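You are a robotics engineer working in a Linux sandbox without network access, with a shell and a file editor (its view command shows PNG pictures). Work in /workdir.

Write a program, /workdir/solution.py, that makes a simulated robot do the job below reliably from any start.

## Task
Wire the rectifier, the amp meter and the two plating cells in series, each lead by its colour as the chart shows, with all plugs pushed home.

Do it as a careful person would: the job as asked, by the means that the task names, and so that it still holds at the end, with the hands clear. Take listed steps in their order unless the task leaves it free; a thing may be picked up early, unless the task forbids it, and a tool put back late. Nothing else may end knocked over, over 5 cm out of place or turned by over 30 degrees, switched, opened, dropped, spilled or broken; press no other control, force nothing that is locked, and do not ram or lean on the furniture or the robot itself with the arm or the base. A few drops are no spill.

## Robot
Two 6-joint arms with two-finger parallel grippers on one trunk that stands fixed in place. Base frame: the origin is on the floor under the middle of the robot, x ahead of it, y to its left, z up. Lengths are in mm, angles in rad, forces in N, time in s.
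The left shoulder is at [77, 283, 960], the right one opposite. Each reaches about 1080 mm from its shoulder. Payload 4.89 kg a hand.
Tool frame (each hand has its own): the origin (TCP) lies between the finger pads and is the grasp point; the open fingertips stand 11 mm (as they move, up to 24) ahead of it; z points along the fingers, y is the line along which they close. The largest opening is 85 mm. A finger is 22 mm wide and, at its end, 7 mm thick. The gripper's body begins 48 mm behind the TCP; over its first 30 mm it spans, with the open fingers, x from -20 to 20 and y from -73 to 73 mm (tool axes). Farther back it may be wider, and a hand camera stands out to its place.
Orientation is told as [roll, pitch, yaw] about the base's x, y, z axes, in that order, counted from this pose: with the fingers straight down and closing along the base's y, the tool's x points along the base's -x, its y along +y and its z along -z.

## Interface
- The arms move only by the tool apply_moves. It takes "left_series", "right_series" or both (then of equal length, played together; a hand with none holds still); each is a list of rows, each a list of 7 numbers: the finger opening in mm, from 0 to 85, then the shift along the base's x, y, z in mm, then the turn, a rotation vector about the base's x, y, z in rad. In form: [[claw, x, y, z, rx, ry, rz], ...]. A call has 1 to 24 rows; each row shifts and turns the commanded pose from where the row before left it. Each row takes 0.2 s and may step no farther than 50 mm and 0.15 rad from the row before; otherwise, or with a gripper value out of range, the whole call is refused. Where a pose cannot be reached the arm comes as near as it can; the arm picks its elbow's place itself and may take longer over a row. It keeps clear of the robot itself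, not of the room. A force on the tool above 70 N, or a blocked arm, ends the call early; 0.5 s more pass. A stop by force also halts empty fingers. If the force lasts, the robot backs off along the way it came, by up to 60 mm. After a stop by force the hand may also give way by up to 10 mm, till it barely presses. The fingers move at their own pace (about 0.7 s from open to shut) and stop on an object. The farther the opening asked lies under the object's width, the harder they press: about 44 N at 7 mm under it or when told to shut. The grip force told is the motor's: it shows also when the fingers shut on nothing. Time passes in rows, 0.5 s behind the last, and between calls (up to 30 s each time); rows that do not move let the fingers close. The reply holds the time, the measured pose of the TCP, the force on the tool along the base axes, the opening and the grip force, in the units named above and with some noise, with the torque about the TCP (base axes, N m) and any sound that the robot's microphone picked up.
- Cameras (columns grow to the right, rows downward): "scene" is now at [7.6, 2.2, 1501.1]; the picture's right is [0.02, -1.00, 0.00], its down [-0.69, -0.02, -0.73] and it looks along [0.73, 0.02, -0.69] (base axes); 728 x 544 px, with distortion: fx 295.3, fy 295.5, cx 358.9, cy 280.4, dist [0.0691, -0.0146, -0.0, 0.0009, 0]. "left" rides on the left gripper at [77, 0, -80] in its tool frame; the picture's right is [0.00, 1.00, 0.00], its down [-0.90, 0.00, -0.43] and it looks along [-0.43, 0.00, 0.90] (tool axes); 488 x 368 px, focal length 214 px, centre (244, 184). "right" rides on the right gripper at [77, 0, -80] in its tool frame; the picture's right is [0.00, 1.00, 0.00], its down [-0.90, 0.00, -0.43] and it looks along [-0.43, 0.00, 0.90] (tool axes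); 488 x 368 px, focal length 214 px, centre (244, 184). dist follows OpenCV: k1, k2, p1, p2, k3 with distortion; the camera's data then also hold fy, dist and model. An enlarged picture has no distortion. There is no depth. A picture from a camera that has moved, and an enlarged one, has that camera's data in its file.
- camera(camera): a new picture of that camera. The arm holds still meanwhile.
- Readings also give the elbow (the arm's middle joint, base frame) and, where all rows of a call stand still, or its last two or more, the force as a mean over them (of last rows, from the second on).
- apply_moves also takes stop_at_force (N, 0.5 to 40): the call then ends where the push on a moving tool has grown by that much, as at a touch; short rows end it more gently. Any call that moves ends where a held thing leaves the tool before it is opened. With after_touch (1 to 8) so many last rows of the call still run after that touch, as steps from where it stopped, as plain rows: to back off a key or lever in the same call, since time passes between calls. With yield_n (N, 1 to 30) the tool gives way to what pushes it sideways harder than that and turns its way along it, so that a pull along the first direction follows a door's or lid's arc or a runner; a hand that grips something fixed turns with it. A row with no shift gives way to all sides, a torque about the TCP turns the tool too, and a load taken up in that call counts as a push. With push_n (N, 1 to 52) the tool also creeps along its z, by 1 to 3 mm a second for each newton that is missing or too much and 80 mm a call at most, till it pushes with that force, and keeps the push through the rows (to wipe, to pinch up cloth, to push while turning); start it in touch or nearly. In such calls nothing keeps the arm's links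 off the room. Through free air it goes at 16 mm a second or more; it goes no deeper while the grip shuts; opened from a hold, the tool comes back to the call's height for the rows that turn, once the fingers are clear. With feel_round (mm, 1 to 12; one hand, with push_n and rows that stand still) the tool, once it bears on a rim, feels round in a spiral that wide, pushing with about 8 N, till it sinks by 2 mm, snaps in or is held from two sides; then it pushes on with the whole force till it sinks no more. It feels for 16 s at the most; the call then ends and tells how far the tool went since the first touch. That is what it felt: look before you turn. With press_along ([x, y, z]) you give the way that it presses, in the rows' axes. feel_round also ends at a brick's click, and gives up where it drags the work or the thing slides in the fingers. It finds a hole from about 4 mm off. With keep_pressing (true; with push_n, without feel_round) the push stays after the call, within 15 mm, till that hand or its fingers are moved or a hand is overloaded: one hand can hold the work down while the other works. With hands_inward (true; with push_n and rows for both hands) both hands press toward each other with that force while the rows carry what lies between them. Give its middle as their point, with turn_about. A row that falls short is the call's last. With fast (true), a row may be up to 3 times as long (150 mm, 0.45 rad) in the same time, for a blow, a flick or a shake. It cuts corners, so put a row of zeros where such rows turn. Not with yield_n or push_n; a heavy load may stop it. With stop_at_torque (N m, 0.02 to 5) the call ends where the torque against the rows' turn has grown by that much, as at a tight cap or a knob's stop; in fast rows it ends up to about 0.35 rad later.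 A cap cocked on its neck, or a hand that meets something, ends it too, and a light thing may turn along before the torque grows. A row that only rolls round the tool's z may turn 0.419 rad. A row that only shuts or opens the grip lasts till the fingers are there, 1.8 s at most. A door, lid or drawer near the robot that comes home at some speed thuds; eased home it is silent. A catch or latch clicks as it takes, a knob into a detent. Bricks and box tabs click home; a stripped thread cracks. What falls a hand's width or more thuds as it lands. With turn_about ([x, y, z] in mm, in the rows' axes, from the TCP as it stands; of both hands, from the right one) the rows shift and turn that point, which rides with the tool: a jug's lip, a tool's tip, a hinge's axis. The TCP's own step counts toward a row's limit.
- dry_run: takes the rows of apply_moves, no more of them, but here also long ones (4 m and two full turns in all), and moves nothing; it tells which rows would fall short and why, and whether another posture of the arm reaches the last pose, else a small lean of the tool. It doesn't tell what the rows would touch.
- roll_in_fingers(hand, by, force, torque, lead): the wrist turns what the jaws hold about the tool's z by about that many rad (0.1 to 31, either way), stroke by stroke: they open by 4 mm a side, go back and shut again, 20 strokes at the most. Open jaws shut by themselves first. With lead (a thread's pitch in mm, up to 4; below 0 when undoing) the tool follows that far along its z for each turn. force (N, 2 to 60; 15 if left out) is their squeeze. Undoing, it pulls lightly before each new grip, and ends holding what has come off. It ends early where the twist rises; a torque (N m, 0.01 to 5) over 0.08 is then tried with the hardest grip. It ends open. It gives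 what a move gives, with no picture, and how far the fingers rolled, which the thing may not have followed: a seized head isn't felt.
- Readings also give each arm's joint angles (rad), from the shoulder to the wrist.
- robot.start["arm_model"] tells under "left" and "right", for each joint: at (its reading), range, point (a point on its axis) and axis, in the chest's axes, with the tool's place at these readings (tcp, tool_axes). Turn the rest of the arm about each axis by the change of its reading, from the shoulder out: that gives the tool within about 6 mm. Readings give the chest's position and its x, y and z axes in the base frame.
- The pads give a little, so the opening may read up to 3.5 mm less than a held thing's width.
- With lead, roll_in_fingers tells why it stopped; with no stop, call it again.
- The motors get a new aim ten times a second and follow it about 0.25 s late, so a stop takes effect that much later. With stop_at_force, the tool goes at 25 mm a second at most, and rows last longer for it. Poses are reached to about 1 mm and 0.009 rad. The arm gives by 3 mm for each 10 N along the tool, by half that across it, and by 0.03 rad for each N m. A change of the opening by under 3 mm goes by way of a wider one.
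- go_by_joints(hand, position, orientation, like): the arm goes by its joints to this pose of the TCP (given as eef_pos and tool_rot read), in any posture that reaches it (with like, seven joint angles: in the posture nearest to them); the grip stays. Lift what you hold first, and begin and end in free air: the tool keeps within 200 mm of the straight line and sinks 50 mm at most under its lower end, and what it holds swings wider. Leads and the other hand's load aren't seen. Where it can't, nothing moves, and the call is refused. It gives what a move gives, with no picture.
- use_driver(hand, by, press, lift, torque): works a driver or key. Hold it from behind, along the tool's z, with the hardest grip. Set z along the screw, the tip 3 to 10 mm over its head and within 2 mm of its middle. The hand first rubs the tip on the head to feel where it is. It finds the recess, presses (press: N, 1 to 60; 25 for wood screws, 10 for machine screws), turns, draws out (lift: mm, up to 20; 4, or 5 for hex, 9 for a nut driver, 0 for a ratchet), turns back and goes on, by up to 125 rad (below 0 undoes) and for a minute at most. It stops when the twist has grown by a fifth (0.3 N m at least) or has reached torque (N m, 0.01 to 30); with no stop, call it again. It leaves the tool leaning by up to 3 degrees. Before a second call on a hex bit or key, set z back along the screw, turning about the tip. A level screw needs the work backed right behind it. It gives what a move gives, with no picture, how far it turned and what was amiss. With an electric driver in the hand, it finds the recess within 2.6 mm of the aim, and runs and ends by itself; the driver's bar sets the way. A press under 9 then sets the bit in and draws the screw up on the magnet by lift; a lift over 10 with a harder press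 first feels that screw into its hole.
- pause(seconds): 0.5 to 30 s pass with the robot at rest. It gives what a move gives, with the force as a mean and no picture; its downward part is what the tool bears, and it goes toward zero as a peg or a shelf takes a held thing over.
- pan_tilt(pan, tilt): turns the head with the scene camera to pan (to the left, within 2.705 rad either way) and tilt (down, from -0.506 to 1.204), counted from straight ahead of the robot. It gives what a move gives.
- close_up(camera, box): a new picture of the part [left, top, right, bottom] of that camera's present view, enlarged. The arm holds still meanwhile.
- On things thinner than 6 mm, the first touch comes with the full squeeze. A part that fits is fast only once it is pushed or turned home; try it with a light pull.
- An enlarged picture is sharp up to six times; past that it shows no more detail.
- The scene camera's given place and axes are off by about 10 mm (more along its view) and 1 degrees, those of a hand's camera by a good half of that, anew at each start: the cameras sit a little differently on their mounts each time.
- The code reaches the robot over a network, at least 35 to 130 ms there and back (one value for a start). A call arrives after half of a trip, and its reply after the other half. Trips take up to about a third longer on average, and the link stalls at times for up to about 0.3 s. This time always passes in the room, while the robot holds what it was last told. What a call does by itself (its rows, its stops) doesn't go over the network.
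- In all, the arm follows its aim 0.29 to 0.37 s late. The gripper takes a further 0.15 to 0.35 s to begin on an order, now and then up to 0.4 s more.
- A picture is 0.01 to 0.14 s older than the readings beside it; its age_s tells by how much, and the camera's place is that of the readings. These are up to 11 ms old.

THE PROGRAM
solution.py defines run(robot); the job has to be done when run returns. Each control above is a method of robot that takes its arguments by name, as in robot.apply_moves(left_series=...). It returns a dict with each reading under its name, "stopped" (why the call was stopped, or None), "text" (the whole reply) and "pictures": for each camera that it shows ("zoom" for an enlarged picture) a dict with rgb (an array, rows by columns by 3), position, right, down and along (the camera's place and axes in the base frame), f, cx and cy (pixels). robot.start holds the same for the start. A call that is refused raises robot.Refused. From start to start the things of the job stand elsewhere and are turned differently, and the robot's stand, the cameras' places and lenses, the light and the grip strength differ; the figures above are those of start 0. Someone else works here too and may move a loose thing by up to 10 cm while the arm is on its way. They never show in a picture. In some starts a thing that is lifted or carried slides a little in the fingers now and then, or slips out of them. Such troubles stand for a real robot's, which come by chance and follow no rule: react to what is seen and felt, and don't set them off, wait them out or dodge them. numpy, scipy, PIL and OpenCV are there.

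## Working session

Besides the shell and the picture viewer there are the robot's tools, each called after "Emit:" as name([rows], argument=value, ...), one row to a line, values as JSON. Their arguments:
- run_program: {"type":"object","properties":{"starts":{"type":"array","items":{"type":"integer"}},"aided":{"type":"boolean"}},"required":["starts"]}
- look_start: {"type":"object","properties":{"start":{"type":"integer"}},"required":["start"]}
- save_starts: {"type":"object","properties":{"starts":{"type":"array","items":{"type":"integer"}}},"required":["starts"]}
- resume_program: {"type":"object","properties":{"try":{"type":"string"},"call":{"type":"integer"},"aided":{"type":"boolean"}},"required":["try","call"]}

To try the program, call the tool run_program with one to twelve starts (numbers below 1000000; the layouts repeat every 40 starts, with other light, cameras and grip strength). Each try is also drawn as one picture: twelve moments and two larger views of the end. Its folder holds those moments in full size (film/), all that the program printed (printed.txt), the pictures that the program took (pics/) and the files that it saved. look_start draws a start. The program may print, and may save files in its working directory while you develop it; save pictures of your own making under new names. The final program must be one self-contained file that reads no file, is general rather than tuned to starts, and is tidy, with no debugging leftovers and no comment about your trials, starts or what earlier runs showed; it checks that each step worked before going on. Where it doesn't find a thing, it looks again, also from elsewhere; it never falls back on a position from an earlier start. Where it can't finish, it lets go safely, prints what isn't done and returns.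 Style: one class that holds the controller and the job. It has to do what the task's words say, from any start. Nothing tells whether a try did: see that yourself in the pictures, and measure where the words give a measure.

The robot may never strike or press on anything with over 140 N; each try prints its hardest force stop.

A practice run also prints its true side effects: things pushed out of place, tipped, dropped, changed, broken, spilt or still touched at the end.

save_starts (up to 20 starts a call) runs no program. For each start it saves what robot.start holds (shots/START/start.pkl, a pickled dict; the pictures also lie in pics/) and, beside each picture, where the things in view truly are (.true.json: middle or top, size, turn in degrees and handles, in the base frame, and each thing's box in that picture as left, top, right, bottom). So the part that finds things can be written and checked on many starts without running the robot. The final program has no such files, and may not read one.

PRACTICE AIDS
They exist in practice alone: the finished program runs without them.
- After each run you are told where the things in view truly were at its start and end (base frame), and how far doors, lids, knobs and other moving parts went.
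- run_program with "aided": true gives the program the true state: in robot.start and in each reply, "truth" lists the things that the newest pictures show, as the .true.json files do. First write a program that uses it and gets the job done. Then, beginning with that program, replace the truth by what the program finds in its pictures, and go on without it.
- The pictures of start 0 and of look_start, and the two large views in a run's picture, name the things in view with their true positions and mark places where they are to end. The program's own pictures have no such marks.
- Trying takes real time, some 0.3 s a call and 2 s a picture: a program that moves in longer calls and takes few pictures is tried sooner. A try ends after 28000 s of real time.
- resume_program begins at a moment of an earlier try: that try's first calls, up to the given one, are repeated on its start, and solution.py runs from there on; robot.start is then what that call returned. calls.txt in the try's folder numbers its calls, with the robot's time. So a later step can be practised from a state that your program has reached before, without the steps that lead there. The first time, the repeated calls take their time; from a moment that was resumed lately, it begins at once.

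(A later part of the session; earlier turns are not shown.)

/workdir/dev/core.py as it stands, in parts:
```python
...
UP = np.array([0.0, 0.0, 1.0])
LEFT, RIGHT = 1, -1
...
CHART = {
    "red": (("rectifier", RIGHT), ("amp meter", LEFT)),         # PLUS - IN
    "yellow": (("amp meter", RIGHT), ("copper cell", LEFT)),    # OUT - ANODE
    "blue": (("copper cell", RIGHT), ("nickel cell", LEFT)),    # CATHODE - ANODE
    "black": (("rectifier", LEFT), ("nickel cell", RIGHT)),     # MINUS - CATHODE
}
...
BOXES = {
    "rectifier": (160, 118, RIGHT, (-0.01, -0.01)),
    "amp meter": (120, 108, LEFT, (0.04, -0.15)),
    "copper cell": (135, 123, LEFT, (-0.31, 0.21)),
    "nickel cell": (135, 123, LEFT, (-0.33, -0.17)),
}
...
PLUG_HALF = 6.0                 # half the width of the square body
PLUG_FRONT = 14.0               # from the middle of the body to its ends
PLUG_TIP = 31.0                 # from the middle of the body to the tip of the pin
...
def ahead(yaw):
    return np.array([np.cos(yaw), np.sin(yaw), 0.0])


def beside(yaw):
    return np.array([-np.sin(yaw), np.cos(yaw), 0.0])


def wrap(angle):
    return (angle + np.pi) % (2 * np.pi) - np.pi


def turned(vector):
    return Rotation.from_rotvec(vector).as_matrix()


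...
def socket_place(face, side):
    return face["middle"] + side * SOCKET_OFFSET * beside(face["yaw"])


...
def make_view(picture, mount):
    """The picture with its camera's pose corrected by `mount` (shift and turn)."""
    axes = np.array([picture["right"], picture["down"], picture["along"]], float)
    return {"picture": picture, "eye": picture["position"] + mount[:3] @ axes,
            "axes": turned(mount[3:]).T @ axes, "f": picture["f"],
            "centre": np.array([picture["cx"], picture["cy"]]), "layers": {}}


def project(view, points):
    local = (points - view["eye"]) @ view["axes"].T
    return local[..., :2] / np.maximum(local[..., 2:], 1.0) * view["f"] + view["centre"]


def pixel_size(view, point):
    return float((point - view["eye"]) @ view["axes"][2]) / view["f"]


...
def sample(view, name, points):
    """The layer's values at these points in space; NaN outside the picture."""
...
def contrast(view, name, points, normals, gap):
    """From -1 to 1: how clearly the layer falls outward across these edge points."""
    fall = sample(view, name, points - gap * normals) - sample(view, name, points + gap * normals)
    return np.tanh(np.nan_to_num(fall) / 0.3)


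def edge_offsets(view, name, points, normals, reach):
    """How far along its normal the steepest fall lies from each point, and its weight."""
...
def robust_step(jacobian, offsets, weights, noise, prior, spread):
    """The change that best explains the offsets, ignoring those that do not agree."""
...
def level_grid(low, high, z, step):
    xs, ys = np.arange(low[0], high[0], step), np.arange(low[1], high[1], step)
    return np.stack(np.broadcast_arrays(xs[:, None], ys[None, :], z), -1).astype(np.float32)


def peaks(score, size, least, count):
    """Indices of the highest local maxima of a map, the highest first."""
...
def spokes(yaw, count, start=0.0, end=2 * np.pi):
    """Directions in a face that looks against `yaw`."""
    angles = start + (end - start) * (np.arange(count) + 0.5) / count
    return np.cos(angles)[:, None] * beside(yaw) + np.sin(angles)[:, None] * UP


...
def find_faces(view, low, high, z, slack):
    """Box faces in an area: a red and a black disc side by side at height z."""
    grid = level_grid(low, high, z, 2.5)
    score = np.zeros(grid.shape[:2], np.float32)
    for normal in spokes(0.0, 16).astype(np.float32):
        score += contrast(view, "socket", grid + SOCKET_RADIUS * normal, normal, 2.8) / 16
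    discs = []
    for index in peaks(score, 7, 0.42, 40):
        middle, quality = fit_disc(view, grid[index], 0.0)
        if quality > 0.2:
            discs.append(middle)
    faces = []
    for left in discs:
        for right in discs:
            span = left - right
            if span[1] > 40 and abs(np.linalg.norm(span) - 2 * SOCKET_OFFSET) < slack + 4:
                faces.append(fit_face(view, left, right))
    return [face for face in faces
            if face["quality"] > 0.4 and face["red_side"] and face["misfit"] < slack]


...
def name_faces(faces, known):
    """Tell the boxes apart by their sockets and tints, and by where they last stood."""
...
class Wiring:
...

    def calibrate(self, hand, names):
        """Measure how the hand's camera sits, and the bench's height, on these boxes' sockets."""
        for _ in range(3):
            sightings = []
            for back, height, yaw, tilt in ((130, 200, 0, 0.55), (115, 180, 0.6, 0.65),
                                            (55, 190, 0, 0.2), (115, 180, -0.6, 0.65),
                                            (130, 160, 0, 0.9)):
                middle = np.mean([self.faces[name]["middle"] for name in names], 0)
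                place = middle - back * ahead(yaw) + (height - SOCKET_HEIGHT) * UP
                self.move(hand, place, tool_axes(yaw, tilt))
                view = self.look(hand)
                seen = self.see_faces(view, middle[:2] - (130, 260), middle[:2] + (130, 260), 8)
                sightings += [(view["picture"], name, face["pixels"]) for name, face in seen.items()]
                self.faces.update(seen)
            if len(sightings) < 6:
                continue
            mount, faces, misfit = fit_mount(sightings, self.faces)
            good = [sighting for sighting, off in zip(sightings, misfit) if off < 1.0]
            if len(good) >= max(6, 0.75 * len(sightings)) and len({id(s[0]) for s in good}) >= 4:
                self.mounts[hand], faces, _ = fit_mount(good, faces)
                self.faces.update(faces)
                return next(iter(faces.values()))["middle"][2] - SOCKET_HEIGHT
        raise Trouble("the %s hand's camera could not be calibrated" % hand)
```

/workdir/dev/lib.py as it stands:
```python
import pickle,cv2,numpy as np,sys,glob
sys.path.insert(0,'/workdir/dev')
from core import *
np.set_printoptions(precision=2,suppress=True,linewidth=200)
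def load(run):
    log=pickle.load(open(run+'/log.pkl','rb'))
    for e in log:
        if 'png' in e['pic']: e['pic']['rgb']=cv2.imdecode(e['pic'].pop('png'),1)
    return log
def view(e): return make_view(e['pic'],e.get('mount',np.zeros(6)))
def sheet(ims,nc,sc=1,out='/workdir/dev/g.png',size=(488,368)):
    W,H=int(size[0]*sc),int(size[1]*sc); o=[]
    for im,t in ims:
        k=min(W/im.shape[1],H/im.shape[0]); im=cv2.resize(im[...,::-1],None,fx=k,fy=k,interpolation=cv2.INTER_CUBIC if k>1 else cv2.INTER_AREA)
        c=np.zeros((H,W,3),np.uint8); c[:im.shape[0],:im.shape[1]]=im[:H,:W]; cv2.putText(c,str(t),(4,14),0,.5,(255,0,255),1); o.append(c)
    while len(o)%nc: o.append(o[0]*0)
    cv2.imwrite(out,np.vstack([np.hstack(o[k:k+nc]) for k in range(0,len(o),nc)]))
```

Emit:
run_program(starts=[1,3,6,10,13,17], aided=true)

```text
start 1: the program ran to its end; ended at 134 s after 98 calls; force stops 0; side effects: none; picture: runs/008_start1/film.png
truly, at the start (base frame, mm): red lead middle [731.0, 200.0, 743.0]; red plug middle [812.0, 259.0, 746.0], turned -84.0 degrees; red plug middle [827.0, 165.0, 746.0], turned -82.0 degrees; yellow lead middle [620.0, -38.0, 746.0]; yellow plug middle [712.0, 7.0, 746.0], turned -92.0 degrees; yellow plug middle [707.0, -89.0, 746.0], turned -92.0 degrees; blue lead middle [673.0, -258.0, 743.0]; blue plug middle [747.0, -188.0, 746.0], turned -74.0 degrees; blue plug middle [772.0, -280.0, 746.0], turned -74.0 degrees; black lead middle [643.0, -87.0, 743.0]; black plug middle [803.0, 206.0, 746.0], turned -91.0 degrees; black plug middle [774.0, -393.0, 746.0], turned -93.0 degrees; rectifier middle [928.0, 165.0, 799.0], turned -86.0 degrees; nickel cell middle [915.0, -319.0, 801.0], turned -95.0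 degrees; amp meter middle [923.0, -6.0, 794.0], turned -81.0 degrees
truly, at the end (base frame, mm): red lead middle [728.0, 203.0, 743.0]; red plug middle [813.0, 259.0, 746.0], turned -83.0 degrees; red plug middle [819.0, 160.0, 746.0], turned -85.0 degrees; yellow lead middle [620.0, -38.0, 746.0]; yellow plug middle [712.0, 7.0, 746.0], turned -92.0 degrees; yellow plug middle [707.0, -89.0, 746.0], turned -92.0 degrees; blue lead middle [673.0, -254.0, 743.0]; blue plug middle [746.0, -187.0, 746.0], turned -75.0 degrees; blue plug middle [774.0, -279.0, 746.0], turned -80.0 degrees; black lead middle [645.0, -87.0, 743.0]; black plug middle [817.0, 199.0, 746.0], turned -92.0 degrees; black plug middle [774.0, -393.0, 746.0], turned -93.0 degrees
{'amp meter': (array([875.54, -15.68, 785.5 ]), np.float64(9.5), np.float32(1.0), array([ 0.12, -0.19], dtype=float32)), 'copper cell': (array([ 888.42, -162.95,  785.5 ]), np.float64(2.3), np.float32(1.0), array([-0.21,  0.18], dtype=float32)), 'nickel cell': (array([ 872.1 , -320.56,  785.5 ]), np.float64(-3.8), np.float32(1.0), array([-0.22, -0.22], dtype=float32)), 'rectifier': (array([876.93, 160.24, 785.5 ]), np.float64(4.5), np.float32(1.0), array([ 0.1 , -0.08], dtype=float32))}
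left 740.7579659346703 [ 3.38 -0.16 -3.31] [0.15 0.1  0.47]
right 739.6218767547682 [6.4  2.17 2.08] [ 0.25  0.12 -0.11]
black True 12.0 None
red True 12.0 None
black True 12.1 None
blue True 11.9 None

start 3: the program ran to its end; ended at 127 s after 98 calls; force stops 0; side effects: none; picture: runs/008_start3/film.png
truly, at the start (base frame, mm): red lead middle [569.0, 114.0, 743.0]; red plug middle [666.0, 144.0, 746.0], turned -101.0 degrees; red plug middle [648.0, 51.0, 746.0], turned -101.0 degrees; yellow lead middle [586.0, -109.0, 743.0]; yellow plug middle [648.0, -34.0, 746.0], turned -72.0 degrees; yellow plug middle [693.0, -125.0, 746.0], turned -73.0 degrees; blue lead middle [567.0, -101.0, 746.0]; blue plug middle [669.0, -76.0, 746.0], turned -100.0 degrees; blue plug middle [640.0, -165.0, 746.0], turned -102.0 degrees; black lead middle [465.0, -60.0, 642.0]; black plug middle [559.0, 223.0, 747.0], turned -63.0 degrees; black plug middle [574.0, -333.0, 747.0], turned -113.0 degrees; rectifier middle [816.0, 173.0, 799.0], turned -85.0 degrees
truly, at the end (base frame, mm): red lead middle [570.0, 117.0, 743.0]; red plug middle [666.0, 144.0, 746.0], turned -101.0 degrees; red plug middle [649.0, 52.0, 746.0], turned -106.0 degrees; yellow lead middle [583.0, -110.0, 743.0]; yellow plug middle [648.0, -35.0, 746.0], turned -72.0 degrees; yellow plug middle [689.0, -128.0, 746.0], turned -73.0 degrees; blue lead middle [600.0, -166.0, 744.0]; blue plug middle [667.0, -88.0, 746.0], turned -66.0 degrees; blue plug middle [696.0, -170.0, 746.0], turned -60.0 degrees; black lead middle [466.0, -59.0, 641.0]; black plug middle [559.0, 223.0, 747.0], turned -61.0 degrees; black plug middle [573.0, -331.0, 747.0], turned -114.0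 degrees; nickel cell middle [807.0, -340.0, 801.0], turned -94.0 degrees; carbon pad middle [790.0, 595.0, 744.0], turned -90.0 degrees
{'rectifier': (array([754.59, 147.99, 785.5 ]), np.float64(5.4), np.float32(1.0), array([-0.01,  0.  ], dtype=float32)), 'nickel cell': (array([ 748.15, -351.17,  785.5 ]), np.float64(-4.1), np.float32(1.0), array([-0.31, -0.15], dtype=float32)), 'copper cell': (array([ 765.07, -179.5 ,  785.5 ]), np.float64(-0.7), np.float32(1.0), array([-0.29,  0.24], dtype=float32)), 'amp meter': (array([771.48, -13.81, 785.5 ]), np.float64(2.0), np.float32(1.0), array([ 0.03, -0.11], dtype=float32))}
left 740.1478072135365 [ 6.66 -2.59 11.88] [0.4  0.31 0.62]
right 739.4175515822692 [-2.4   2.49  1.  ] [ 0.28 -0.03  0.39]
black True 11.7 None
red True 11.9 None
black True 12.0 None
yellow True 12.1 None

start 6: the program ran to its end; ended at 129 s after 98 calls; force stops 0; side effects: none; picture: runs/008_start6/film.png
truly, at the start (base frame, mm): red lead middle [610.0, 212.0, 743.0]; red plug middle [694.0, 268.0, 746.0], turned -84.0 degrees; red plug middle [704.0, 173.0, 746.0], turned -84.0 degrees; yellow lead middle [536.0, 63.0, 743.0]; yellow plug middle [631.0, 99.0, 746.0], turned -97.0 degrees; yellow plug middle [619.0, 4.0, 746.0], turned -97.0 degrees; blue lead middle [618.0, -193.0, 743.0]; blue plug middle [719.0, -184.0, 746.0], turned -113.0 degrees; blue plug middle [682.0, -272.0, 746.0], turned -113.0 degrees; black lead middle [491.0, -67.0, 688.0]; black plug middle [625.0, 222.0, 748.0], turned -76.0 degrees; black plug middle [621.0, -363.0, 748.0], turned -108.0 degrees; rectifier middle [826.0, 175.0, 799.0], turned -85.0 degrees; amp meter middle [816.0, 3.0, 794.0], turned -84.0 degrees
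truly, at the end (base frame, mm): red lead middle [610.0, 212.0, 743.0]; red plug middle [694.0, 268.0, 746.0], turned -84.0 degrees; red plug middle [704.0, 173.0, 746.0], turned -84.0 degrees; yellow lead middle [537.0, 61.0, 743.0]; yellow plug middle [634.0, 98.0, 746.0], turned -93.0 degrees; yellow plug middle [618.0, 4.0, 746.0], turned -96.0 degrees; blue lead middle [618.0, -192.0, 743.0]; blue plug middle [719.0, -183.0, 746.0], turned -113.0 degrees; blue plug middle [681.0, -273.0, 746.0], turned -115.0 degrees; black lead middle [489.0, -70.0, 681.0]; black plug middle [616.0, 215.0, 747.0], turned -72.0 degrees; black plug middle [619.0, -364.0, 748.0], turned -113.0 degrees; nickel cell middle [809.0, -318.0, 801.0], turned -94.0 degrees; carbon pad middle [790.0, 595.0, 744.0], turned -90.0 degrees
{'amp meter': (array([751.95,  11.22, 785.5 ]), np.float64(6.2), np.float32(1.0), array([ 0.04, -0.15], dtype=float32)), 'nickel cell': (array([ 743.71, -300.3 ,  785.5 ]), np.float64(-4.0), np.float32(1.0), array([-0.34, -0.19], dtype=float32)), 'rectifier': (array([762.69, 185.37, 785.5 ]), np.float64(4.3), np.float32(1.0), array([ 0.  , -0.04], dtype=float32)), 'copper cell': (array([ 765.63, -146.38,  785.5 ]), np.float64(-2.2), np.float32(1.0), array([-0.32,  0.24], dtype=float32))}
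left 741.0831902753 [-2.08  0.54 -3.2 ] [-0.61 -0.78 -0.02]
right 739.2560192152945 [-2.75  3.45 -8.01] [-0.13 -0.12 -0.05]
black True 16.7 None
yellow True 12.1 None
black True 12.1 None
blue True 11.9 None

start 10: the program ran to its end; ended at 127 s after 98 calls; force stops 0; side effects: none; picture: runs/008_start10/film.png
truly, at the start (base frame, mm): red lead middle [579.0, 261.0, 743.0]; red plug middle [680.0, 272.0, 746.0], turned -112.0 degrees; red plug middle [645.0, 184.0, 746.0], turned -112.0 degrees; yellow lead middle [541.0, -2.0, 743.0]; yellow plug middle [599.0, 81.0, 746.0], turned -63.0 degrees; yellow plug middle [642.0, -5.0, 746.0], turned -63.0 degrees; blue lead middle [624.0, -243.0, 743.0]; blue plug middle [672.0, -155.0, 746.0], turned -56.0 degrees; blue plug middle [726.0, -233.0, 746.0], turned -56.0 degrees; black lead middle [486.0, 71.0, 679.0]; black plug middle [626.0, 352.0, 748.0], turned -75.0 degrees; black plug middle [601.0, -224.0, 748.0], turned -110.0 degrees; rectifier middle [820.0, 266.0, 799.0], turned -93.0 degrees; nickel cell middle [825.0, -231.0, 801.0], turned -90.0 degrees; copper cell middle [831.0, -69.0, 801.0], turned -91.0 degrees
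truly, at the end (base frame, mm): red lead middle [581.0, 260.0, 743.0]; red plug middle [680.0, 272.0, 746.0], turned -112.0 degrees; red plug middle [648.0, 182.0, 746.0], turned -115.0 degrees; yellow lead middle [541.0, -2.0, 743.0]; yellow plug middle [599.0, 81.0, 746.0], turned -63.0 degrees; yellow plug middle [642.0, -5.0, 746.0], turned -63.0 degrees; blue lead middle [621.0, -238.0, 743.0]; blue plug middle [670.0, -153.0, 746.0], turned -62.0 degrees; blue plug middle [726.0, -233.0, 746.0], turned -59.0 degrees; black lead middle [483.0, 68.0, 670.0]; black plug middle [617.0, 344.0, 747.0], turned -71.0 degrees; black plug middle [597.0, -220.0, 748.0], turned -112.0 degrees; rectifier middle [820.0, 266.0, 799.0], turned -93.0 degrees; nickel cell middle [825.0, -231.0, 801.0], turned -90.0 degrees
{'copper cell': (array([735.5 , -70.33, 785.5 ]), np.float64(0.3), np.float32(1.0), array([-0.3 ,  0.18], dtype=float32)), 'amp meter': (array([728.39,  87.65, 785.5 ]), np.float64(-2.0), np.float32(1.0), array([ 0.07, -0.17], dtype=float32)), 'nickel cell': (array([ 732.81, -232.73,  785.5 ]), np.float64(1.6), np.float32(1.0), array([-0.33, -0.21], dtype=float32)), 'rectifier': (array([718.19, 260.63, 785.5 ]), np.float64(-1.2), np.float32(1.0), array([ 0.01, -0.06], dtype=float32))}
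left 741.1131396543582 [ 5.14 -1.   10.31] [ 0.55 -0.05  0.27]
right 739.4096340955432 [-4.31  0.83  0.84] [ 0.35 -0.13 -0.78]
black True 16.7 None
red True 12.0 None
black True 16.9 None
blue True 12.1 None

start 13: the program ran to its end; ended at 130 s after 98 calls; force stops 0; side effects: none; picture: runs/008_start13/film.png
truly, at the start (base frame, mm): red lead middle [658.0, 154.0, 743.0]; red plug middle [757.0, 171.0, 746.0], turned -108.0 degrees; red plug middle [727.0, 80.0, 746.0], turned -108.0 degrees; yellow lead middle [585.0, -27.0, 743.0]; yellow plug middle [674.0, 23.0, 746.0], turned -89.0 degrees; yellow plug middle [676.0, -73.0, 746.0], turned -89.0 degrees; blue lead middle [588.0, -177.0, 743.0]; blue plug middle [675.0, -127.0, 746.0], turned -88.0 degrees; blue plug middle [679.0, -222.0, 746.0], turned -88.0 degrees; black lead middle [544.0, 29.0, 691.0]; black plug middle [679.0, 318.0, 748.0], turned -76.0 degrees; black plug middle [677.0, -268.0, 748.0], turned -108.0 degrees; nickel cell middle [873.0, -273.0, 801.0], turned -87.0 degrees; copper cell middle [885.0, -113.0, 801.0], turned -90.0 degrees; rectifier middle [859.0, 205.0, 799.0], turned -92.0 degrees
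truly, at the end (base frame, mm): red lead middle [655.0, 147.0, 743.0]; red plug middle [756.0, 167.0, 746.0], turned -101.0 degrees; red plug middle [728.0, 80.0, 746.0], turned -106.0 degrees; yellow lead middle [587.0, -26.0, 743.0]; yellow plug middle [679.0, 23.0, 746.0], turned -85.0 degrees; yellow plug middle [675.0, -71.0, 746.0], turned -89.0 degrees; blue lead middle [588.0, -177.0, 743.0]; blue plug middle [675.0, -127.0, 746.0], turned -88.0 degrees; blue plug middle [679.0, -222.0, 746.0], turned -88.0 degrees; black lead middle [539.0, 14.0, 682.0]; black plug middle [663.0, 306.0, 747.0], turned -67.0 degrees; black plug middle [677.0, -270.0, 748.0], turned -109.0 degrees; nickel cell middle [873.0, -273.0, 801.0], turned -87.0 degrees
{'copper cell': (array([ 875.54, -107.47,  785.5 ]), np.float64(-0.3), np.float32(1.0), array([-0.27,  0.14], dtype=float32)), 'nickel cell': (array([ 861.21, -272.25,  785.5 ]), np.float64(2.8), np.float32(1.0), array([-0.29, -0.25], dtype=float32)), 'amp meter': (array([853.33,  49.74, 785.5 ]), np.float64(-6.6), np.float32(1.0), array([ 0.09, -0.24], dtype=float32)), 'rectifier': (array([851.35, 217.36, 785.5 ]), np.float64(-2.2), np.float32(1.0), array([ 0.04, -0.11], dtype=float32))}
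left 741.033781715676 [ 0.56 -4.36 -1.89] [ 0.08  0.04 -0.36]
right 739.1023312880575 [-3.36  2.8   0.58] [-0.13  0.23 -0.2 ]
black True 16.7 None
red True 12.0 None
black True 13.0 None
yellow True 11.9 None

start 17: the program ran to its end; ended at 146 s after 108 calls; force stops 0; side effects: none; picture: runs/008_start17/film.png
truly, at the start (base frame, mm): red lead middle [615.0, 141.0, 743.0]; red plug middle [714.0, 160.0, 746.0], turned -107.0 degrees; red plug middle [686.0, 69.0, 746.0], turned -107.0 degrees; yellow lead middle [568.0, -43.0, 743.0]; yellow plug middle [659.0, 3.0, 746.0], turned -91.0 degrees; yellow plug middle [656.0, -93.0, 746.0], turned -91.0 degrees; blue lead middle [592.0, -257.0, 743.0]; blue plug middle [652.0, -175.0, 746.0], turned -64.0 degrees; blue plug middle [694.0, -260.0, 746.0], turned -64.0 degrees; black lead middle [519.0, -46.0, 742.0]; black plug middle [681.0, 245.0, 746.0], turned -93.0 degrees; black plug middle [648.0, -354.0, 746.0], turned -93.0 degrees; copper cell middle [809.0, -115.0, 801.0], turned -86.0 degrees; nickel cell middle [835.0, -280.0, 801.0], turned -90.0 degrees; rectifier middle [833.0, 222.0, 799.0], turned -90.0 degrees
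truly, at the end (base frame, mm): red lead middle [615.0, 141.0, 743.0]; red plug middle [714.0, 160.0, 746.0], turned -107.0 degrees; red plug middle [686.0, 69.0, 746.0], turned -107.0 degrees; yellow lead middle [568.0, -41.0, 743.0]; yellow plug middle [658.0, 3.0, 746.0], turned -91.0 degrees; yellow plug middle [658.0, -90.0, 746.0], turned -94.0 degrees; blue lead middle [589.0, -253.0, 743.0]; blue plug middle [650.0, -177.0, 746.0], turned -66.0 degrees; blue plug middle [691.0, -256.0, 746.0], turned -67.0 degrees; black lead middle [519.0, -46.0, 742.0]; black plug middle [681.0, 244.0, 746.0], turned -94.0 degrees; black plug middle [646.0, -352.0, 746.0], turned -93.0 degrees; nickel cell middle [835.0, -280.0, 801.0], turned -90.0 degrees; rectifier middle [833.0, 222.0, 799.0], turned -90.0 degrees; carbon pad middle [790.0, 645.0, 744.0], turned -90.0 degrees
{'amp meter': (array([761.5 ,  50.08, 785.5 ]), np.float64(2.6), np.float32(1.0), array([ 0.08, -0.19], dtype=float32)), 'nickel cell': (array([ 775.51, -267.63,  785.5 ]), np.float64(2.4), np.float32(1.0), array([-0.27, -0.22], dtype=float32)), 'copper cell': (array([ 743.92, -109.6 ,  785.5 ]), np.float64(6.2), np.float32(1.0), array([-0.24,  0.16], dtype=float32)), 'rectifier': (array([751.94, 220.65, 785.5 ]), np.float64(2.3), np.float32(1.0), array([ 0.04, -0.09], dtype=float32))}
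left 741.2248011253422 [ 0.02 -4.63  4.54] [-0.35  0.03  0.31]
right 739.2568062579401 [-4.87  1.99 -0.8 ] [ 0.14 -0.18  0.04]
black True 12.1 None
yellow True 12.1 None
black True 12.0 None
blue True 11.8 None
```

```bash
cd /workdir
python3 - <<'E'
import sys; sys.path.insert(0,'/workdir/dev')
from lib import *
ims=[]
for s in (10,13,17):
    log=load(f'runs/008_start{s}'); i=[k for k,e in enumerate(log) if e['tag']=='pre1'][0]
    ims+=[(e['pic']['rgb'],f"{s} {e['tag']}") for e in log[i:i+4]]
sheet(ims,4,1)
E
```

```text
(no output)
```

View /workdir/dev/g.png

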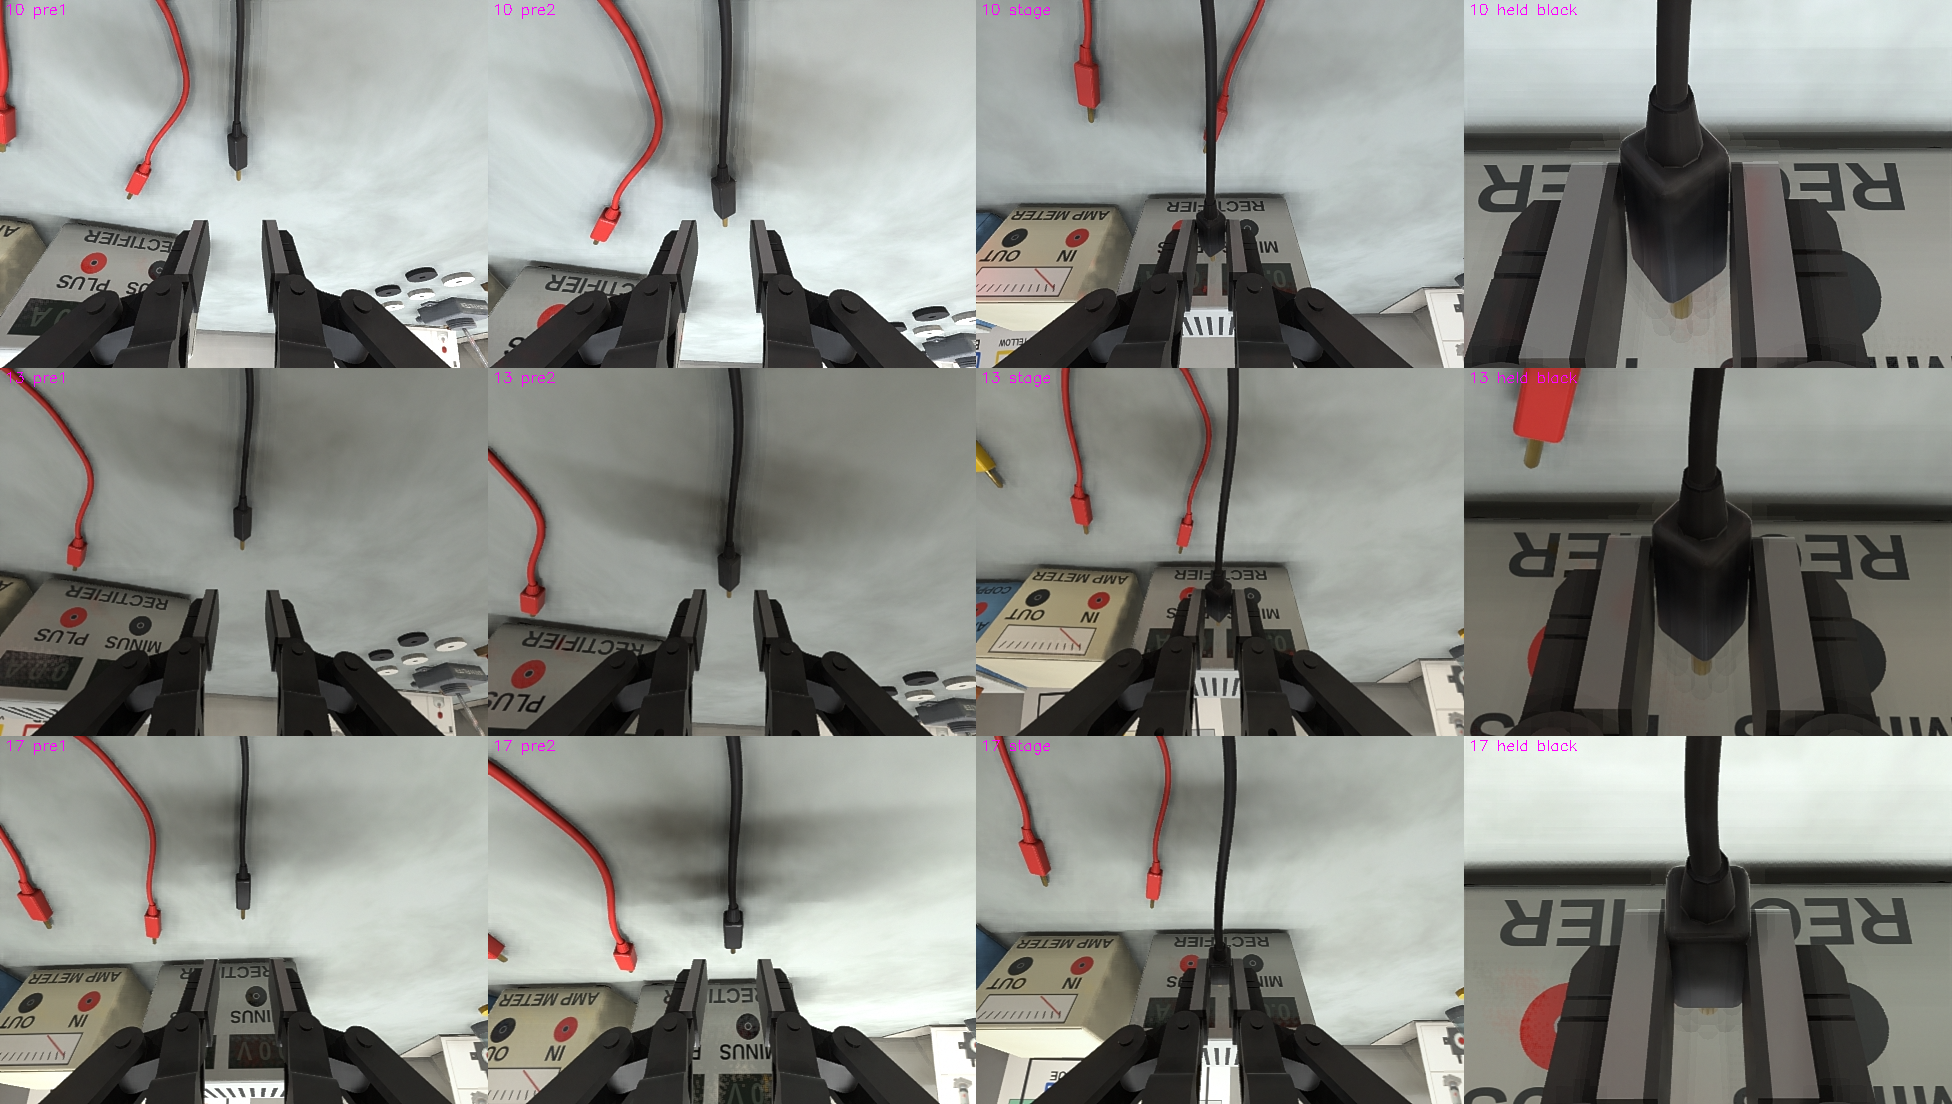

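```bash
cd /workdir; cat > dev/plugs_part.py <<'E'
# ---------------------------------------------------------------- plugs

def turned_part(*rings):
    """Corner points of a round part, from (place along the plug, radius) pairs."""
    return np.vstack([x * ahead(0) + radius * spokes(0.0, 16) for x, radius in rings])


def rounded_body(radius):
    signs = np.array([[x, y, z] for x in (-1, 0, 1) for y in (-1, 0, 1) for z in (-1, 0, 1)
                      if x or y or z], float)
    ball = radius * signs / np.linalg.norm(signs, axis=1, keepdims=True)
    corners = signs[np.all(signs != 0, 1)] * (np.array([PLUG_FRONT, PLUG_HALF, PLUG_HALF]) - radius)
    return np.vstack([corner + ball[np.all(ball * corner >= 0, 1)] for corner in corners])


PLUG_PARTS = {
    "body": rounded_body(1.3),
    "sleeve": turned_part((-PLUG_FRONT, 4.3), (-23.8, 2.9)),
    "cable": turned_part((-23.0, 2.2), (-34.0, 2.2)),
    "pin": turned_part((PLUG_FRONT, 2.0), (PLUG_TIP - 2, 2.0), (PLUG_TIP - 0.6, 1.4), (PLUG_TIP, 0.3)),
}


def plug_axes(yaw, pitch=0.0, roll=0.0):
    return Rotation.from_euler("xyz", [roll, -pitch, yaw]).as_matrix()


def plug_angles(axes):
    """Yaw, pitch (pin up) and roll; the square body repeats every quarter turn."""
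    roll, pitch, yaw = Rotation.from_matrix(axes).as_euler("xyz")
    return yaw, -pitch, wrap(4 * roll) / 4


def resting_height(roll):
    return (PLUG_HALF - 1) * (abs(np.cos(roll)) + abs(np.sin(roll))) + 1


def outline(view, centre, axes, spacing):
    """Points on a plug's silhouette, their outward normals, and whether each is on the pin."""
    rims = {}
    for part, corners in PLUG_PARTS.items():
        points = centre + corners @ axes.T
        pixels = project(view, points).astype(np.float32)
        order = cv2.convexHull(pixels, returnPoints=False).ravel()
        rims[part] = points[order], pixels[order]
    size = pixel_size(view, centre)
    found = []
    for part in ("body", "sleeve", "pin"):
        points, pixels = rims[part]
        spans = np.roll(points, -1, 0) - points
        ends = np.cumsum(np.linalg.norm(np.roll(pixels, -1, 0) - pixels, axis=1)) * size
        starts = np.append(0, ends[:-1])
        marks = np.arange(spacing / 2, ends[-1], spacing)
        edge = np.searchsorted(ends, marks)
        along = points[edge] + spans[edge] * ((marks - starts[edge]) / (ends - starts)[edge])[:, None]
        normals = np.cross(spans[edge], along - view["eye"])
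        normals /= np.linalg.norm(normals, axis=1, keepdims=True)
        normals *= np.sign(np.sum(normals * (along - points.mean(0)), 1))[:, None]
        outside = project(view, along + 0.7 * normals)
        free = np.all([beyond(rims[other][1], outside) for other in rims if other != part], 0)
        found.append((along[free], normals[free], np.full(free.sum(), part == "pin")))
    return tuple(np.concatenate(column) for column in zip(*found))


def beyond(hull, pixels):
    """Which of the pixels lie outside a convex outline (as cv2.convexHull orders it)."""
    spans = np.roll(hull, -1, 0) - hull
    to = pixels[..., None, :] - hull
    return (spans[:, 0] * to[..., 1] - spans[:, 1] * to[..., 0]).min(-1) < 0


def plug_score(view, colour, points, normals, on_pin, gap):
    """From 0 to 1: how well an outline (or each of a stack of them) lies on a plug."""
    score = 0.8 * contrast(view, colour, points[..., ~on_pin, :], normals[~on_pin], gap).mean(-1)
    if on_pin.any():
        score += 0.2 * contrast(view, "brass", points[..., on_pin, :], normals[on_pin], gap).mean(-1)
    return score


def fit_plug(views, colour, centre, axes, expect, reaches, keep=None):
    """Refine a plug's pose on its outline in the views.

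    `expect(centre, axes)` gives six directions of change (shift and turn, as columns),
    how far along each the likely pose lies, and how firmly.  `keep` picks outline points.
    Gives the pose and the shares of the body's and the pin's outline that fit.
    """
    for reach in reaches:
        rows = []
        for view in views:
            size = pixel_size(view, centre)
            points, normals, on_pin = outline(view, centre, axes, max(size, 0.4))
            used = np.ones(len(points), bool) if keep is None else keep(points, normals, on_pin)
            for name, part in ((colour, used & ~on_pin), ("brass", used & on_pin)):
                if part.any():
                    at, out = points[part], normals[part]
                    offsets, weights = edge_offsets(view, name, at, out, max(reach, 2 * size))
                    noise = np.full(len(at), 0.25 * size + 0.1)
                    rows.append((np.hstack([out, np.cross(at - centre, out)]), offsets, weights,
                                 noise, on_pin[part]))
        if not rows:
            return centre, axes, (0.0, 0.0)
        jacobian, offsets, weights, noise, on_pin = (np.concatenate(part) for part in zip(*rows))
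        ways, prior, spread = expect(centre, axes)
        step = ways @ robust_step(jacobian @ ways, offsets, weights / 5, noise, prior, spread)
        centre, axes = centre + step[:3], turned(step[3:]) @ axes
    fits = weights * (np.abs(offsets - jacobian @ step) < 2 * noise + 0.1)
    return centre, axes, tuple(float(fits[part].sum() / max(part.sum(), 1)) for part in (~on_pin, on_pin))


def both_ways(axes):
    return np.kron(np.eye(2), axes)


def lying_on(bench, give):
    """What to expect of a plug on the bench; `give` lets it ride up on a cable."""
    def expect(centre, axes):
        yaw, pitch, roll = plug_angles(axes)
        prior = [0, 0, bench + resting_height(roll) - centre[2], 0, pitch, 0]
        return (both_ways(plug_axes(yaw)), np.array(prior),
                np.array([10, 10, give, 0.15, give / 20, 0.5]))
    return expect


def find_plugs(view, colour, low, high, bench, covers, count):
    """Plugs of one colour lying in an area, the clearest first; `covers` are outlines to skip."""
    grid = level_grid(low, high, bench + PLUG_HALF, 1.5)
    flat = sample(view, colour, grid)
    if np.isnan(flat).all():
        return []
    flat = np.nan_to_num(flat, nan=np.nanmedian(flat))
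    core = cv2.erode(flat, cv2.getStructuringElement(cv2.MORPH_ELLIPSE, (5, 5)))
    ground = cv2.morphologyEx(flat, cv2.MORPH_OPEN, np.ones((19, 19)))
    lump = cv2.GaussianBlur(np.maximum(core - ground, 0), (0, 0), 2.5)
    spots = [grid[index].astype(float) for index in peaks(lump, 17, 0.12, 60)]
    spots = [spot for spot in spots if all(beyond(cover, project(view, spot)) for cover in covers)]
    plugs = []
    for spot in spots[:count]:
        plug = settle_plug(view, colour, spot, bench)
        if plug["score"] > 0.45:
            plugs.append(plug)
    plugs.sort(key=lambda plug: -plug["score"])
    return [plug for k, plug in enumerate(plugs)
            if all(np.linalg.norm(plug["centre"] - other["centre"]) > 11 for other in plugs[:k])]


def settle_plug(view, colour, spot, bench):
    """The plug pose that best explains a lump of its colour."""
    shifts = level_grid((-8, -8), (8.1, 8.1), 0, 2.0).reshape(-1, 3)
    guesses = []
    for yaw in np.arange(-np.pi, np.pi, np.pi / 15):
        points, normals, on_pin = outline(view, spot, plug_axes(yaw), 2.2)
        scores = plug_score(view, colour, points + shifts[:, None], normals, on_pin, 2.2)
        guesses.append((scores.max(), yaw, spot + shifts[scores.argmax()]))
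    best = max(guesses, key=lambda guess: guess[0])
    rival = max((guess for guess in guesses if abs(wrap(guess[1] - best[1])) > 1.2),
                key=lambda guess: guess[0])
    plugs = []
    for (_, yaw, start), roll in ((best, 0.0), (best, np.pi / 4), (rival, 0.0)):
        centre, axes, _ = fit_plug([view], colour, start, plug_axes(yaw, 0, roll),
                                   lying_on(bench, 0.3), (3.5, 2.5, 1.5))
        gap = max(1.2 * pixel_size(view, centre), 1.0)
        score = plug_score(view, colour, *outline(view, centre, axes, 1.0), gap)
        plugs.append({"colour": colour, "centre": centre, "axes": axes, "score": float(score)})
    return max(plugs, key=lambda plug: plug["score"])


def box_corners(name, face, bench):
    width, height = BOXES[name][:2]
    foot = np.array([*face["middle"][:2], bench])
    return np.array([foot + x * ahead(face["yaw"]) + y * beside(face["yaw"]) + z * UP
                     for x in (0, BOX_DEPTH) for y in (-width / 2, width / 2) for z in (0, height)])


def box_covers(view, faces, bench):
    """The outlines of the boxes in a view, with room for plugs in their sockets."""
    covers = []
    for name, face in faces.items():
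        plugs = [socket_place(face, side) + 8 * side * beside(face["yaw"]) - 32 * ahead(face["yaw"])
                 for side in (LEFT, RIGHT)]
        pixels = project(view, np.vstack([box_corners(name, face, bench), plugs]))
        covers.append(cv2.convexHull(pixels.astype(np.float32))[:, 0])
    return covers


E
python3 - <<'E'
s=open('/workdir/dev/core.py').read()
s=s.replace('#PLUGS\n',open('/workdir/dev/plugs_part.py').read())
open('/workdir/dev/core.py','w').write(s)
E
cat > dev/e_plugs.py <<'E'
from lib import *
import time
def tr(e,col): 
    return [(np.array(t['centre'])-2.5*ahead(np.radians(t['yaw']+90)),t['yaw']+90,t['tilt']) for t in e['st']['truth'] if t['name']==col+' plug']
for run in sys.argv[1:]:
    log=load(run)
    for i,e in enumerate(log):
        if e['tag'] not in('plugs','plugs2'): continue
        v=view(e); m=np.array([f['middle'] for f in e['faces'].values()])
        lo,hi=(m[:,0].min()-330,m[:,1].min()-200),(m[:,0].max()+80,m[:,1].max()+200)
        fs=name_faces(find_faces(v,(lo[0]+250,lo[1]),hi,785.5,5),{})
        mount=least_squares(lambda x:np.append([project(make_view(e['pic'],x),np.array([socket_place(e['faces'][n],s) for s in(1,-1)]))-f['pixels'] for n,f in fs.items()],0.7*x/[8,8,8,.015,.015,.015]),np.zeros(6),x_scale='jac').x
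        v=make_view(e['pic'],mount); t0=time.time(); out=[]
        for col in CHART:
            ps=find_plugs(v,col,lo,hi,740,box_covers(v,e['faces'],740),6); T=tr(e,col); o=[]
            for p in ps:
                d=[np.linalg.norm(p['centre']-t[0]) for t in T]; k=int(np.argmin(d)); y,_,r=np.degrees(plug_angles(p['axes']))
                o.append(f"{p['score']:.2f}:{d[k]:.0f}mm,{(y-T[k][1]+180)%360-180:.0f}d"+(f",r{r:.0f}" if abs(r)>15 else ''))
            out.append(col[:3]+' '+' '.join(o))
        print(run[-7:],e['tag'],round(v['f']),f'{time.time()-t0:.1f}s',' | '.join(out))
E
python3 dev/e_plugs.py runs/008_*
```

```text
_start1 plugs 700 1.4s red 0.91:1mm,-1d 0.91:1mm,0d 0.51:194mm,-11d 0.51:279mm,169d | yel 0.93:2mm,-0d 0.92:2mm,-1d 0.55:135mm,-95d,r38 | blu 0.84:2mm,-1d 0.83:4mm,-1d,r43 | bla 0.92:3mm,0d 0.91:1mm,0d 0.46:198mm,-51d
_start1 plugs2 700 1.3s red 0.92:2mm,-0d 0.90:1mm,-0d 0.50:271mm,172d 0.50:185mm,-8d | yel 0.93:2mm,-0d 0.93:2mm,-1d 0.55:135mm,-95d,r28 | blu 0.84:2mm,-1d 0.83:2mm,-0d | bla 0.91:3mm,-0d 0.90:1mm,-0d 0.45:198mm,-49d
start10 plugs 620 1.7s red 0.86:35mm,9d,r30 0.86:45mm,9d,r31 0.48:189mm,83d | yel 0.90:54mm,-172d 0.89:44mm,-175d | blu 0.81:16mm,4d,r-36 0.81:30mm,5d,r-24 | bla 0.87:40mm,10d,r38 0.86:35mm,9d 0.54:199mm,-94d 0.52:159mm,61d 0.51:208mm,62d
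start10 plugs2 620 1.4s red 0.87:35mm,9d,r31 0.87:45mm,9d,r32 0.47:183mm,92d,r44 | yel 0.89:53mm,-172d 0.89:44mm,-175d | blu 0.79:16mm,4d,r-27 0.79:31mm,6d,r-20 | bla 0.89:41mm,10d 0.79:35mm,9d,r16 0.55:181mm,-98d,r29 0.55:295mm,-94d 0.52:160mm,64d,r-44
start13 plugs 664 1.5s red 0.90:2mm,-0d,r21 0.90:1mm,-0d,r17 0.48:163mm,-161d 0.45:79mm,-161d | yel 0.91:1mm,-179d 0.91:1mm,0d | blu 0.83:2mm,-0d 0.82:1mm,0d | bla 0.90:3mm,-0d,r29 0.89:1mm,-0d,r-28 0.49:238mm,0d,r-43
start13 plugs2 664 1.2s red 0.91:1mm,0d,r15 0.90:1mm,-0d,r18 0.50:161mm,-163d 0.46:77mm,20d | yel 0.91:3mm,179d 0.91:1mm,180d | blu 0.83:2mm,-0d 0.83:1mm,-0d | bla 0.91:2mm,-0d 0.87:2mm,0d,r33 0.47:237mm,0d,r-43
start17 plugs 619 1.1s red 0.87:2mm,0d,r21 0.86:3mm,179d,r-16 | yel 0.90:3mm,179d 0.86:2mm,180d | blu 0.81:3mm,-1d,r-37 0.80:3mm,-1d,r-44 | bla 0.88:3mm,-0d 0.87:1mm,0d 0.51:187mm,-7d,r-42 0.48:141mm,-72d
start17 plugs2 619 1.0s red 0.87:2mm,0d,r21 0.86:3mm,179d,r-16 | yel 0.88:2mm,179d 0.84:1mm,180d | blu 0.80:3mm,-2d,r-41 0.80:3mm,-1d,r-36 | bla 0.89:2mm,-0d 0.86:2mm,0d 0.50:190mm,-8d,r-43 0.48:143mm,-73d
_start3 plugs 606 1.1s red 0.88:43mm,11d,r23 0.87:58mm,11d,r21 | yel 0.91:56mm,-170d 0.90:43mm,-173d,r16 | blu 0.79:45mm,13d 0.76:48mm,9d 0.46:343mm,-2d | bla 0.89:72mm,10d 0.84:40mm,13d 0.58:228mm,95d 0.54:298mm,51d 0.52:150mm,46d,r-31
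_start3 plugs2 606 1.1s red 0.87:43mm,17d,r24 0.86:57mm,12d,r23 | yel 0.90:56mm,-170d 0.90:44mm,-173d | blu 0.80:38mm,7d,r-22 0.80:50mm,2d,r-22 0.46:308mm,-44d | bla 0.89:72mm,10d 0.84:41mm,13d 0.63:330mm,47d 0.54:232mm,95d
_start6 plugs 631 1.4s red 0.89:1mm,0d 0.88:1mm,179d 0.46:105mm,170d,r-34 0.45:190mm,166d | yel 0.90:2mm,180d 0.90:2mm,-179d,r-18 | blu 0.82:2mm,0d 0.77:1mm,1d | bla 0.89:1mm,0d,r26 0.89:1mm,-0d,r-32 0.51:230mm,87d 0.48:178mm,-30d,r-44 0.48:300mm,113d,r-40 0.46:149mm,85d
_start6 plugs2 631 1.5s red 0.89:1mm,0d 0.88:1mm,180d 0.46:104mm,173d,r-31 0.46:190mm,166d | yel 0.91:1mm,-179d 0.90:1mm,179d | blu 0.82:2mm,1d 0.77:1mm,1d | bla 0.89:1mm,0d,r-19 0.87:2mm,0d 0.51:232mm,92d 0.49:301mm,117d,r-38 0.48:177mm,-25d,r-44
```

```bash
cd /workdir; python3 - <<'E'
s=open('/workdir/dev/core.py').read()
s=s.replace('''        score = plug_score(view, colour, *outline(view, centre, axes, 1.0), gap)
        plugs.append({"colour": colour, "centre": centre, "axes": axes, "score": float(score)})''','''        sleeve, pin = (sample(view, colour, centre + np.linspace(*span, 5)[:, None] * axes[:, 0]).mean()
                       for span in ((-18, -24), (23, 29)))
        score = (0.8 * plug_score(view, colour, *outline(view, centre, axes, 1.0), gap)
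                 + 0.2 * np.tanh(np.nan_to_num(sleeve - pin) / 0.3))
        plugs.append({"colour": colour, "centre": centre, "axes": axes, "score": float(score)})''')
open('/workdir/dev/core.py','w').write(s)
import sys; sys.path.insert(0,'/workdir/dev')
from lib import *
for s in (3,10,17):
    log=load(f'runs/008_start{s}'); e=[e for e in log if e['tag']=='plugs'][0]; v=view(e)
    print(s,{k:f['middle'] for k,f in e['faces'].items()})
    for f in find_faces(v,(650,-500),(950,500),785.5,5): print('   ',f['middle'],round(np.degrees(f['yaw'])),round(f['quality'],2),f['red_side'],f['tint'],round(f['misfit'],1))
log=load('runs/008_start17')
for e in log:
    if e['tag']=='calibrate':
        fs=find_faces(view(e),(650,-500),(950,500),785.5,8)
        print(e['cam'],len(fs),{k[:3]:(f['middle'][:2],round(np.degrees(f['yaw'])),round(float(f['quality']),2)) for k,f in name_faces(fs,e['faces']).items()}.__repr__().replace('array',''))
E
```

```text
3 {'rectifier': array([766.66, 167.95, 785.65]), 'nickel cell': array([ 756.81, -336.95,  784.92]), 'copper cell': array([ 774.58, -163.99,  784.92]), 'amp meter': array([ 739.64, -103.9 ,  784.92])}
    [754.95 147.99 785.5 ] 5 1.0 -1 [-0.02  0.  ] 1.2
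    [771.94 -13.83 785.5 ] 2 1.0 1 [ 0.03 -0.1 ] 0.7
    [ 748.49 -351.33  785.5 ] -4 1.0 1 [-0.31 -0.16] 0.3
    [ 765.48 -179.55  785.5 ] -1 1.0 1 [-0.29  0.24] 0.5
    [738.69 138.63 785.5 ] 45 0.48 -1 [-0.01  0.  ] 3.3
    [733.7  -86.53 785.5 ] -4 0.51 1 [-0.01  0.02] 3.6
10 {'copper cell': array([781.41, -67.23, 784.91]), 'amp meter': array([759.07,  -1.66, 785.5 ]), 'nickel cell': array([ 775.28, -230.84,  784.91]), 'rectifier': array([771.14, 268.07, 786.61])}
    [728.41  87.6  785.5 ] -2 1.0 1 [ 0.07 -0.17] 1.0
    [718.25 260.56 785.5 ] -1 1.0 -1 [ 0.01 -0.06] 1.4
    [ 732.92 -232.82  785.5 ] 1 1.0 1 [-0.33 -0.21] 0.4
    [735.56 -70.4  785.5 ] 0 1.0 1 [-0.29  0.17] 0.7
17 {'amp meter': array([784.97,  45.11, 784.76]), 'nickel cell': array([ 785.49, -280.26,  784.76]), 'copper cell': array([ 759.71, -118.6 ,  784.76]), 'rectifier': array([783.36, 220.82, 786.72])}
    [751.96 220.31 785.5 ] 2 1.0 -1 [ 0.04 -0.08] 2.5
    [761.5   49.74 785.5 ] 3 1.0 1 [ 0.08 -0.19] 1.7
    [ 775.49 -267.96  785.5 ] 3 1.0 1 [-0.27 -0.23] 0.8
    [ 758.09 -266.7   785.5 ] -28 0.44 1 [-0.26 -0.21] 4.4
    [ 743.74 -109.85  785.5 ] 6 1.0 1 [-0.24  0.16] 1.3
    [716.74 -21.97 785.5 ] -22 0.59 1 [ 0.01 -0.04] 3.4
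left 8 {'amp': (([792.56,  40.46]), 1, 1.0), 'cop': (([ 767.61, -129.81]), 4, 1.0), 'rec': (([788.8 , 223.11]), 0, 1.0)}
left 2 {'amp': (([791.24,  43.81]), 1, 1.0), 'rec': (([787.2 , 226.62]), 1, 1.0)}
left 4 {'amp': (([790.18,  40.58]), 0, 1.0), 'rec': (([787.35, 223.26]), 0, 0.98)}
left 4 {'amp': (([790.48,  36.34]), 0, 1.0), 'rec': (([787.99, 220.74]), 0, 1.0), 'nic': (([ 790.88, -300.49]), 0, 0.75), 'cop': (([ 764.66, -134.48]), 4, 0.57)}
left 5 {'amp': (([795.06,  38.38]), 1, 1.0), 'rec': (([790.67, 224.98]), 1, 1.0)}
right 4 {'amp': (([781.83,  48.81]), 0, 1.0), 'nic': (([ 782.68, -272.97]), 0, 1.0), 'cop': (([ 756.88, -113.57]), 4, 1.0)}
right 7 {'nic': (([ 779.36, -276.1 ]), 0, 1.0), 'amp': (([778.73,  45.58]), 0, 0.92), 'cop': (([ 753.94, -116.81]), 4, 0.95)}
right 3 {'amp': (([782.44,  49.16]), 0, 0.94), 'nic': (([ 782.95, -273.57]), 0, 1.0), 'cop': (([ 757.35, -113.83]), 4, 0.91)}
right 3 {'nic': (([ 785.97, -272.39]), 0, 1.0), 'cop': (([ 759.71, -113.08]), 4, 1.0)}
right 4 {'nic': (([ 781.36, -272.84]), 0, 1.0), 'cop': (([ 755.12, -114.68]), 4, 1.0), 'amp': (([779.46,  45.89]), 0, 1.0)}
right 6 {'amp': (([781.29,  48.19]), 0, 1.0), 'nic': (([ 782.3 , -273.36]), 0, 1.0), 'cop': (([ 756.51, -113.91]), 4, 1.0)}
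right 5 {'nic': (([ 779.45, -276.07]), 0, 1.0), 'amp': (([778.93,  45.7 ]), 0, 0.93), 'cop': (([ 753.99, -116.76]), 4, 0.95)}
right 3 {'amp': (([783.07,  49.73]), 0, 0.95), 'nic': (([ 783.26, -273.8 ]), 0, 1.0), 'cop': (([ 757.67, -113.7 ]), 4, 0.9)}
right 2 {'nic': (([ 786.42, -272.82]), 1, 1.0), 'cop': (([ 760.02, -113.31]), 4, 1.0)}
right 3 {'amp': (([779.39,  45.59]), 0, 1.0), 'nic': (([ 781.22, -272.8 ]), 0, 1.0), 'cop': (([ 755.09, -114.71]), 4, 1.0)}
```

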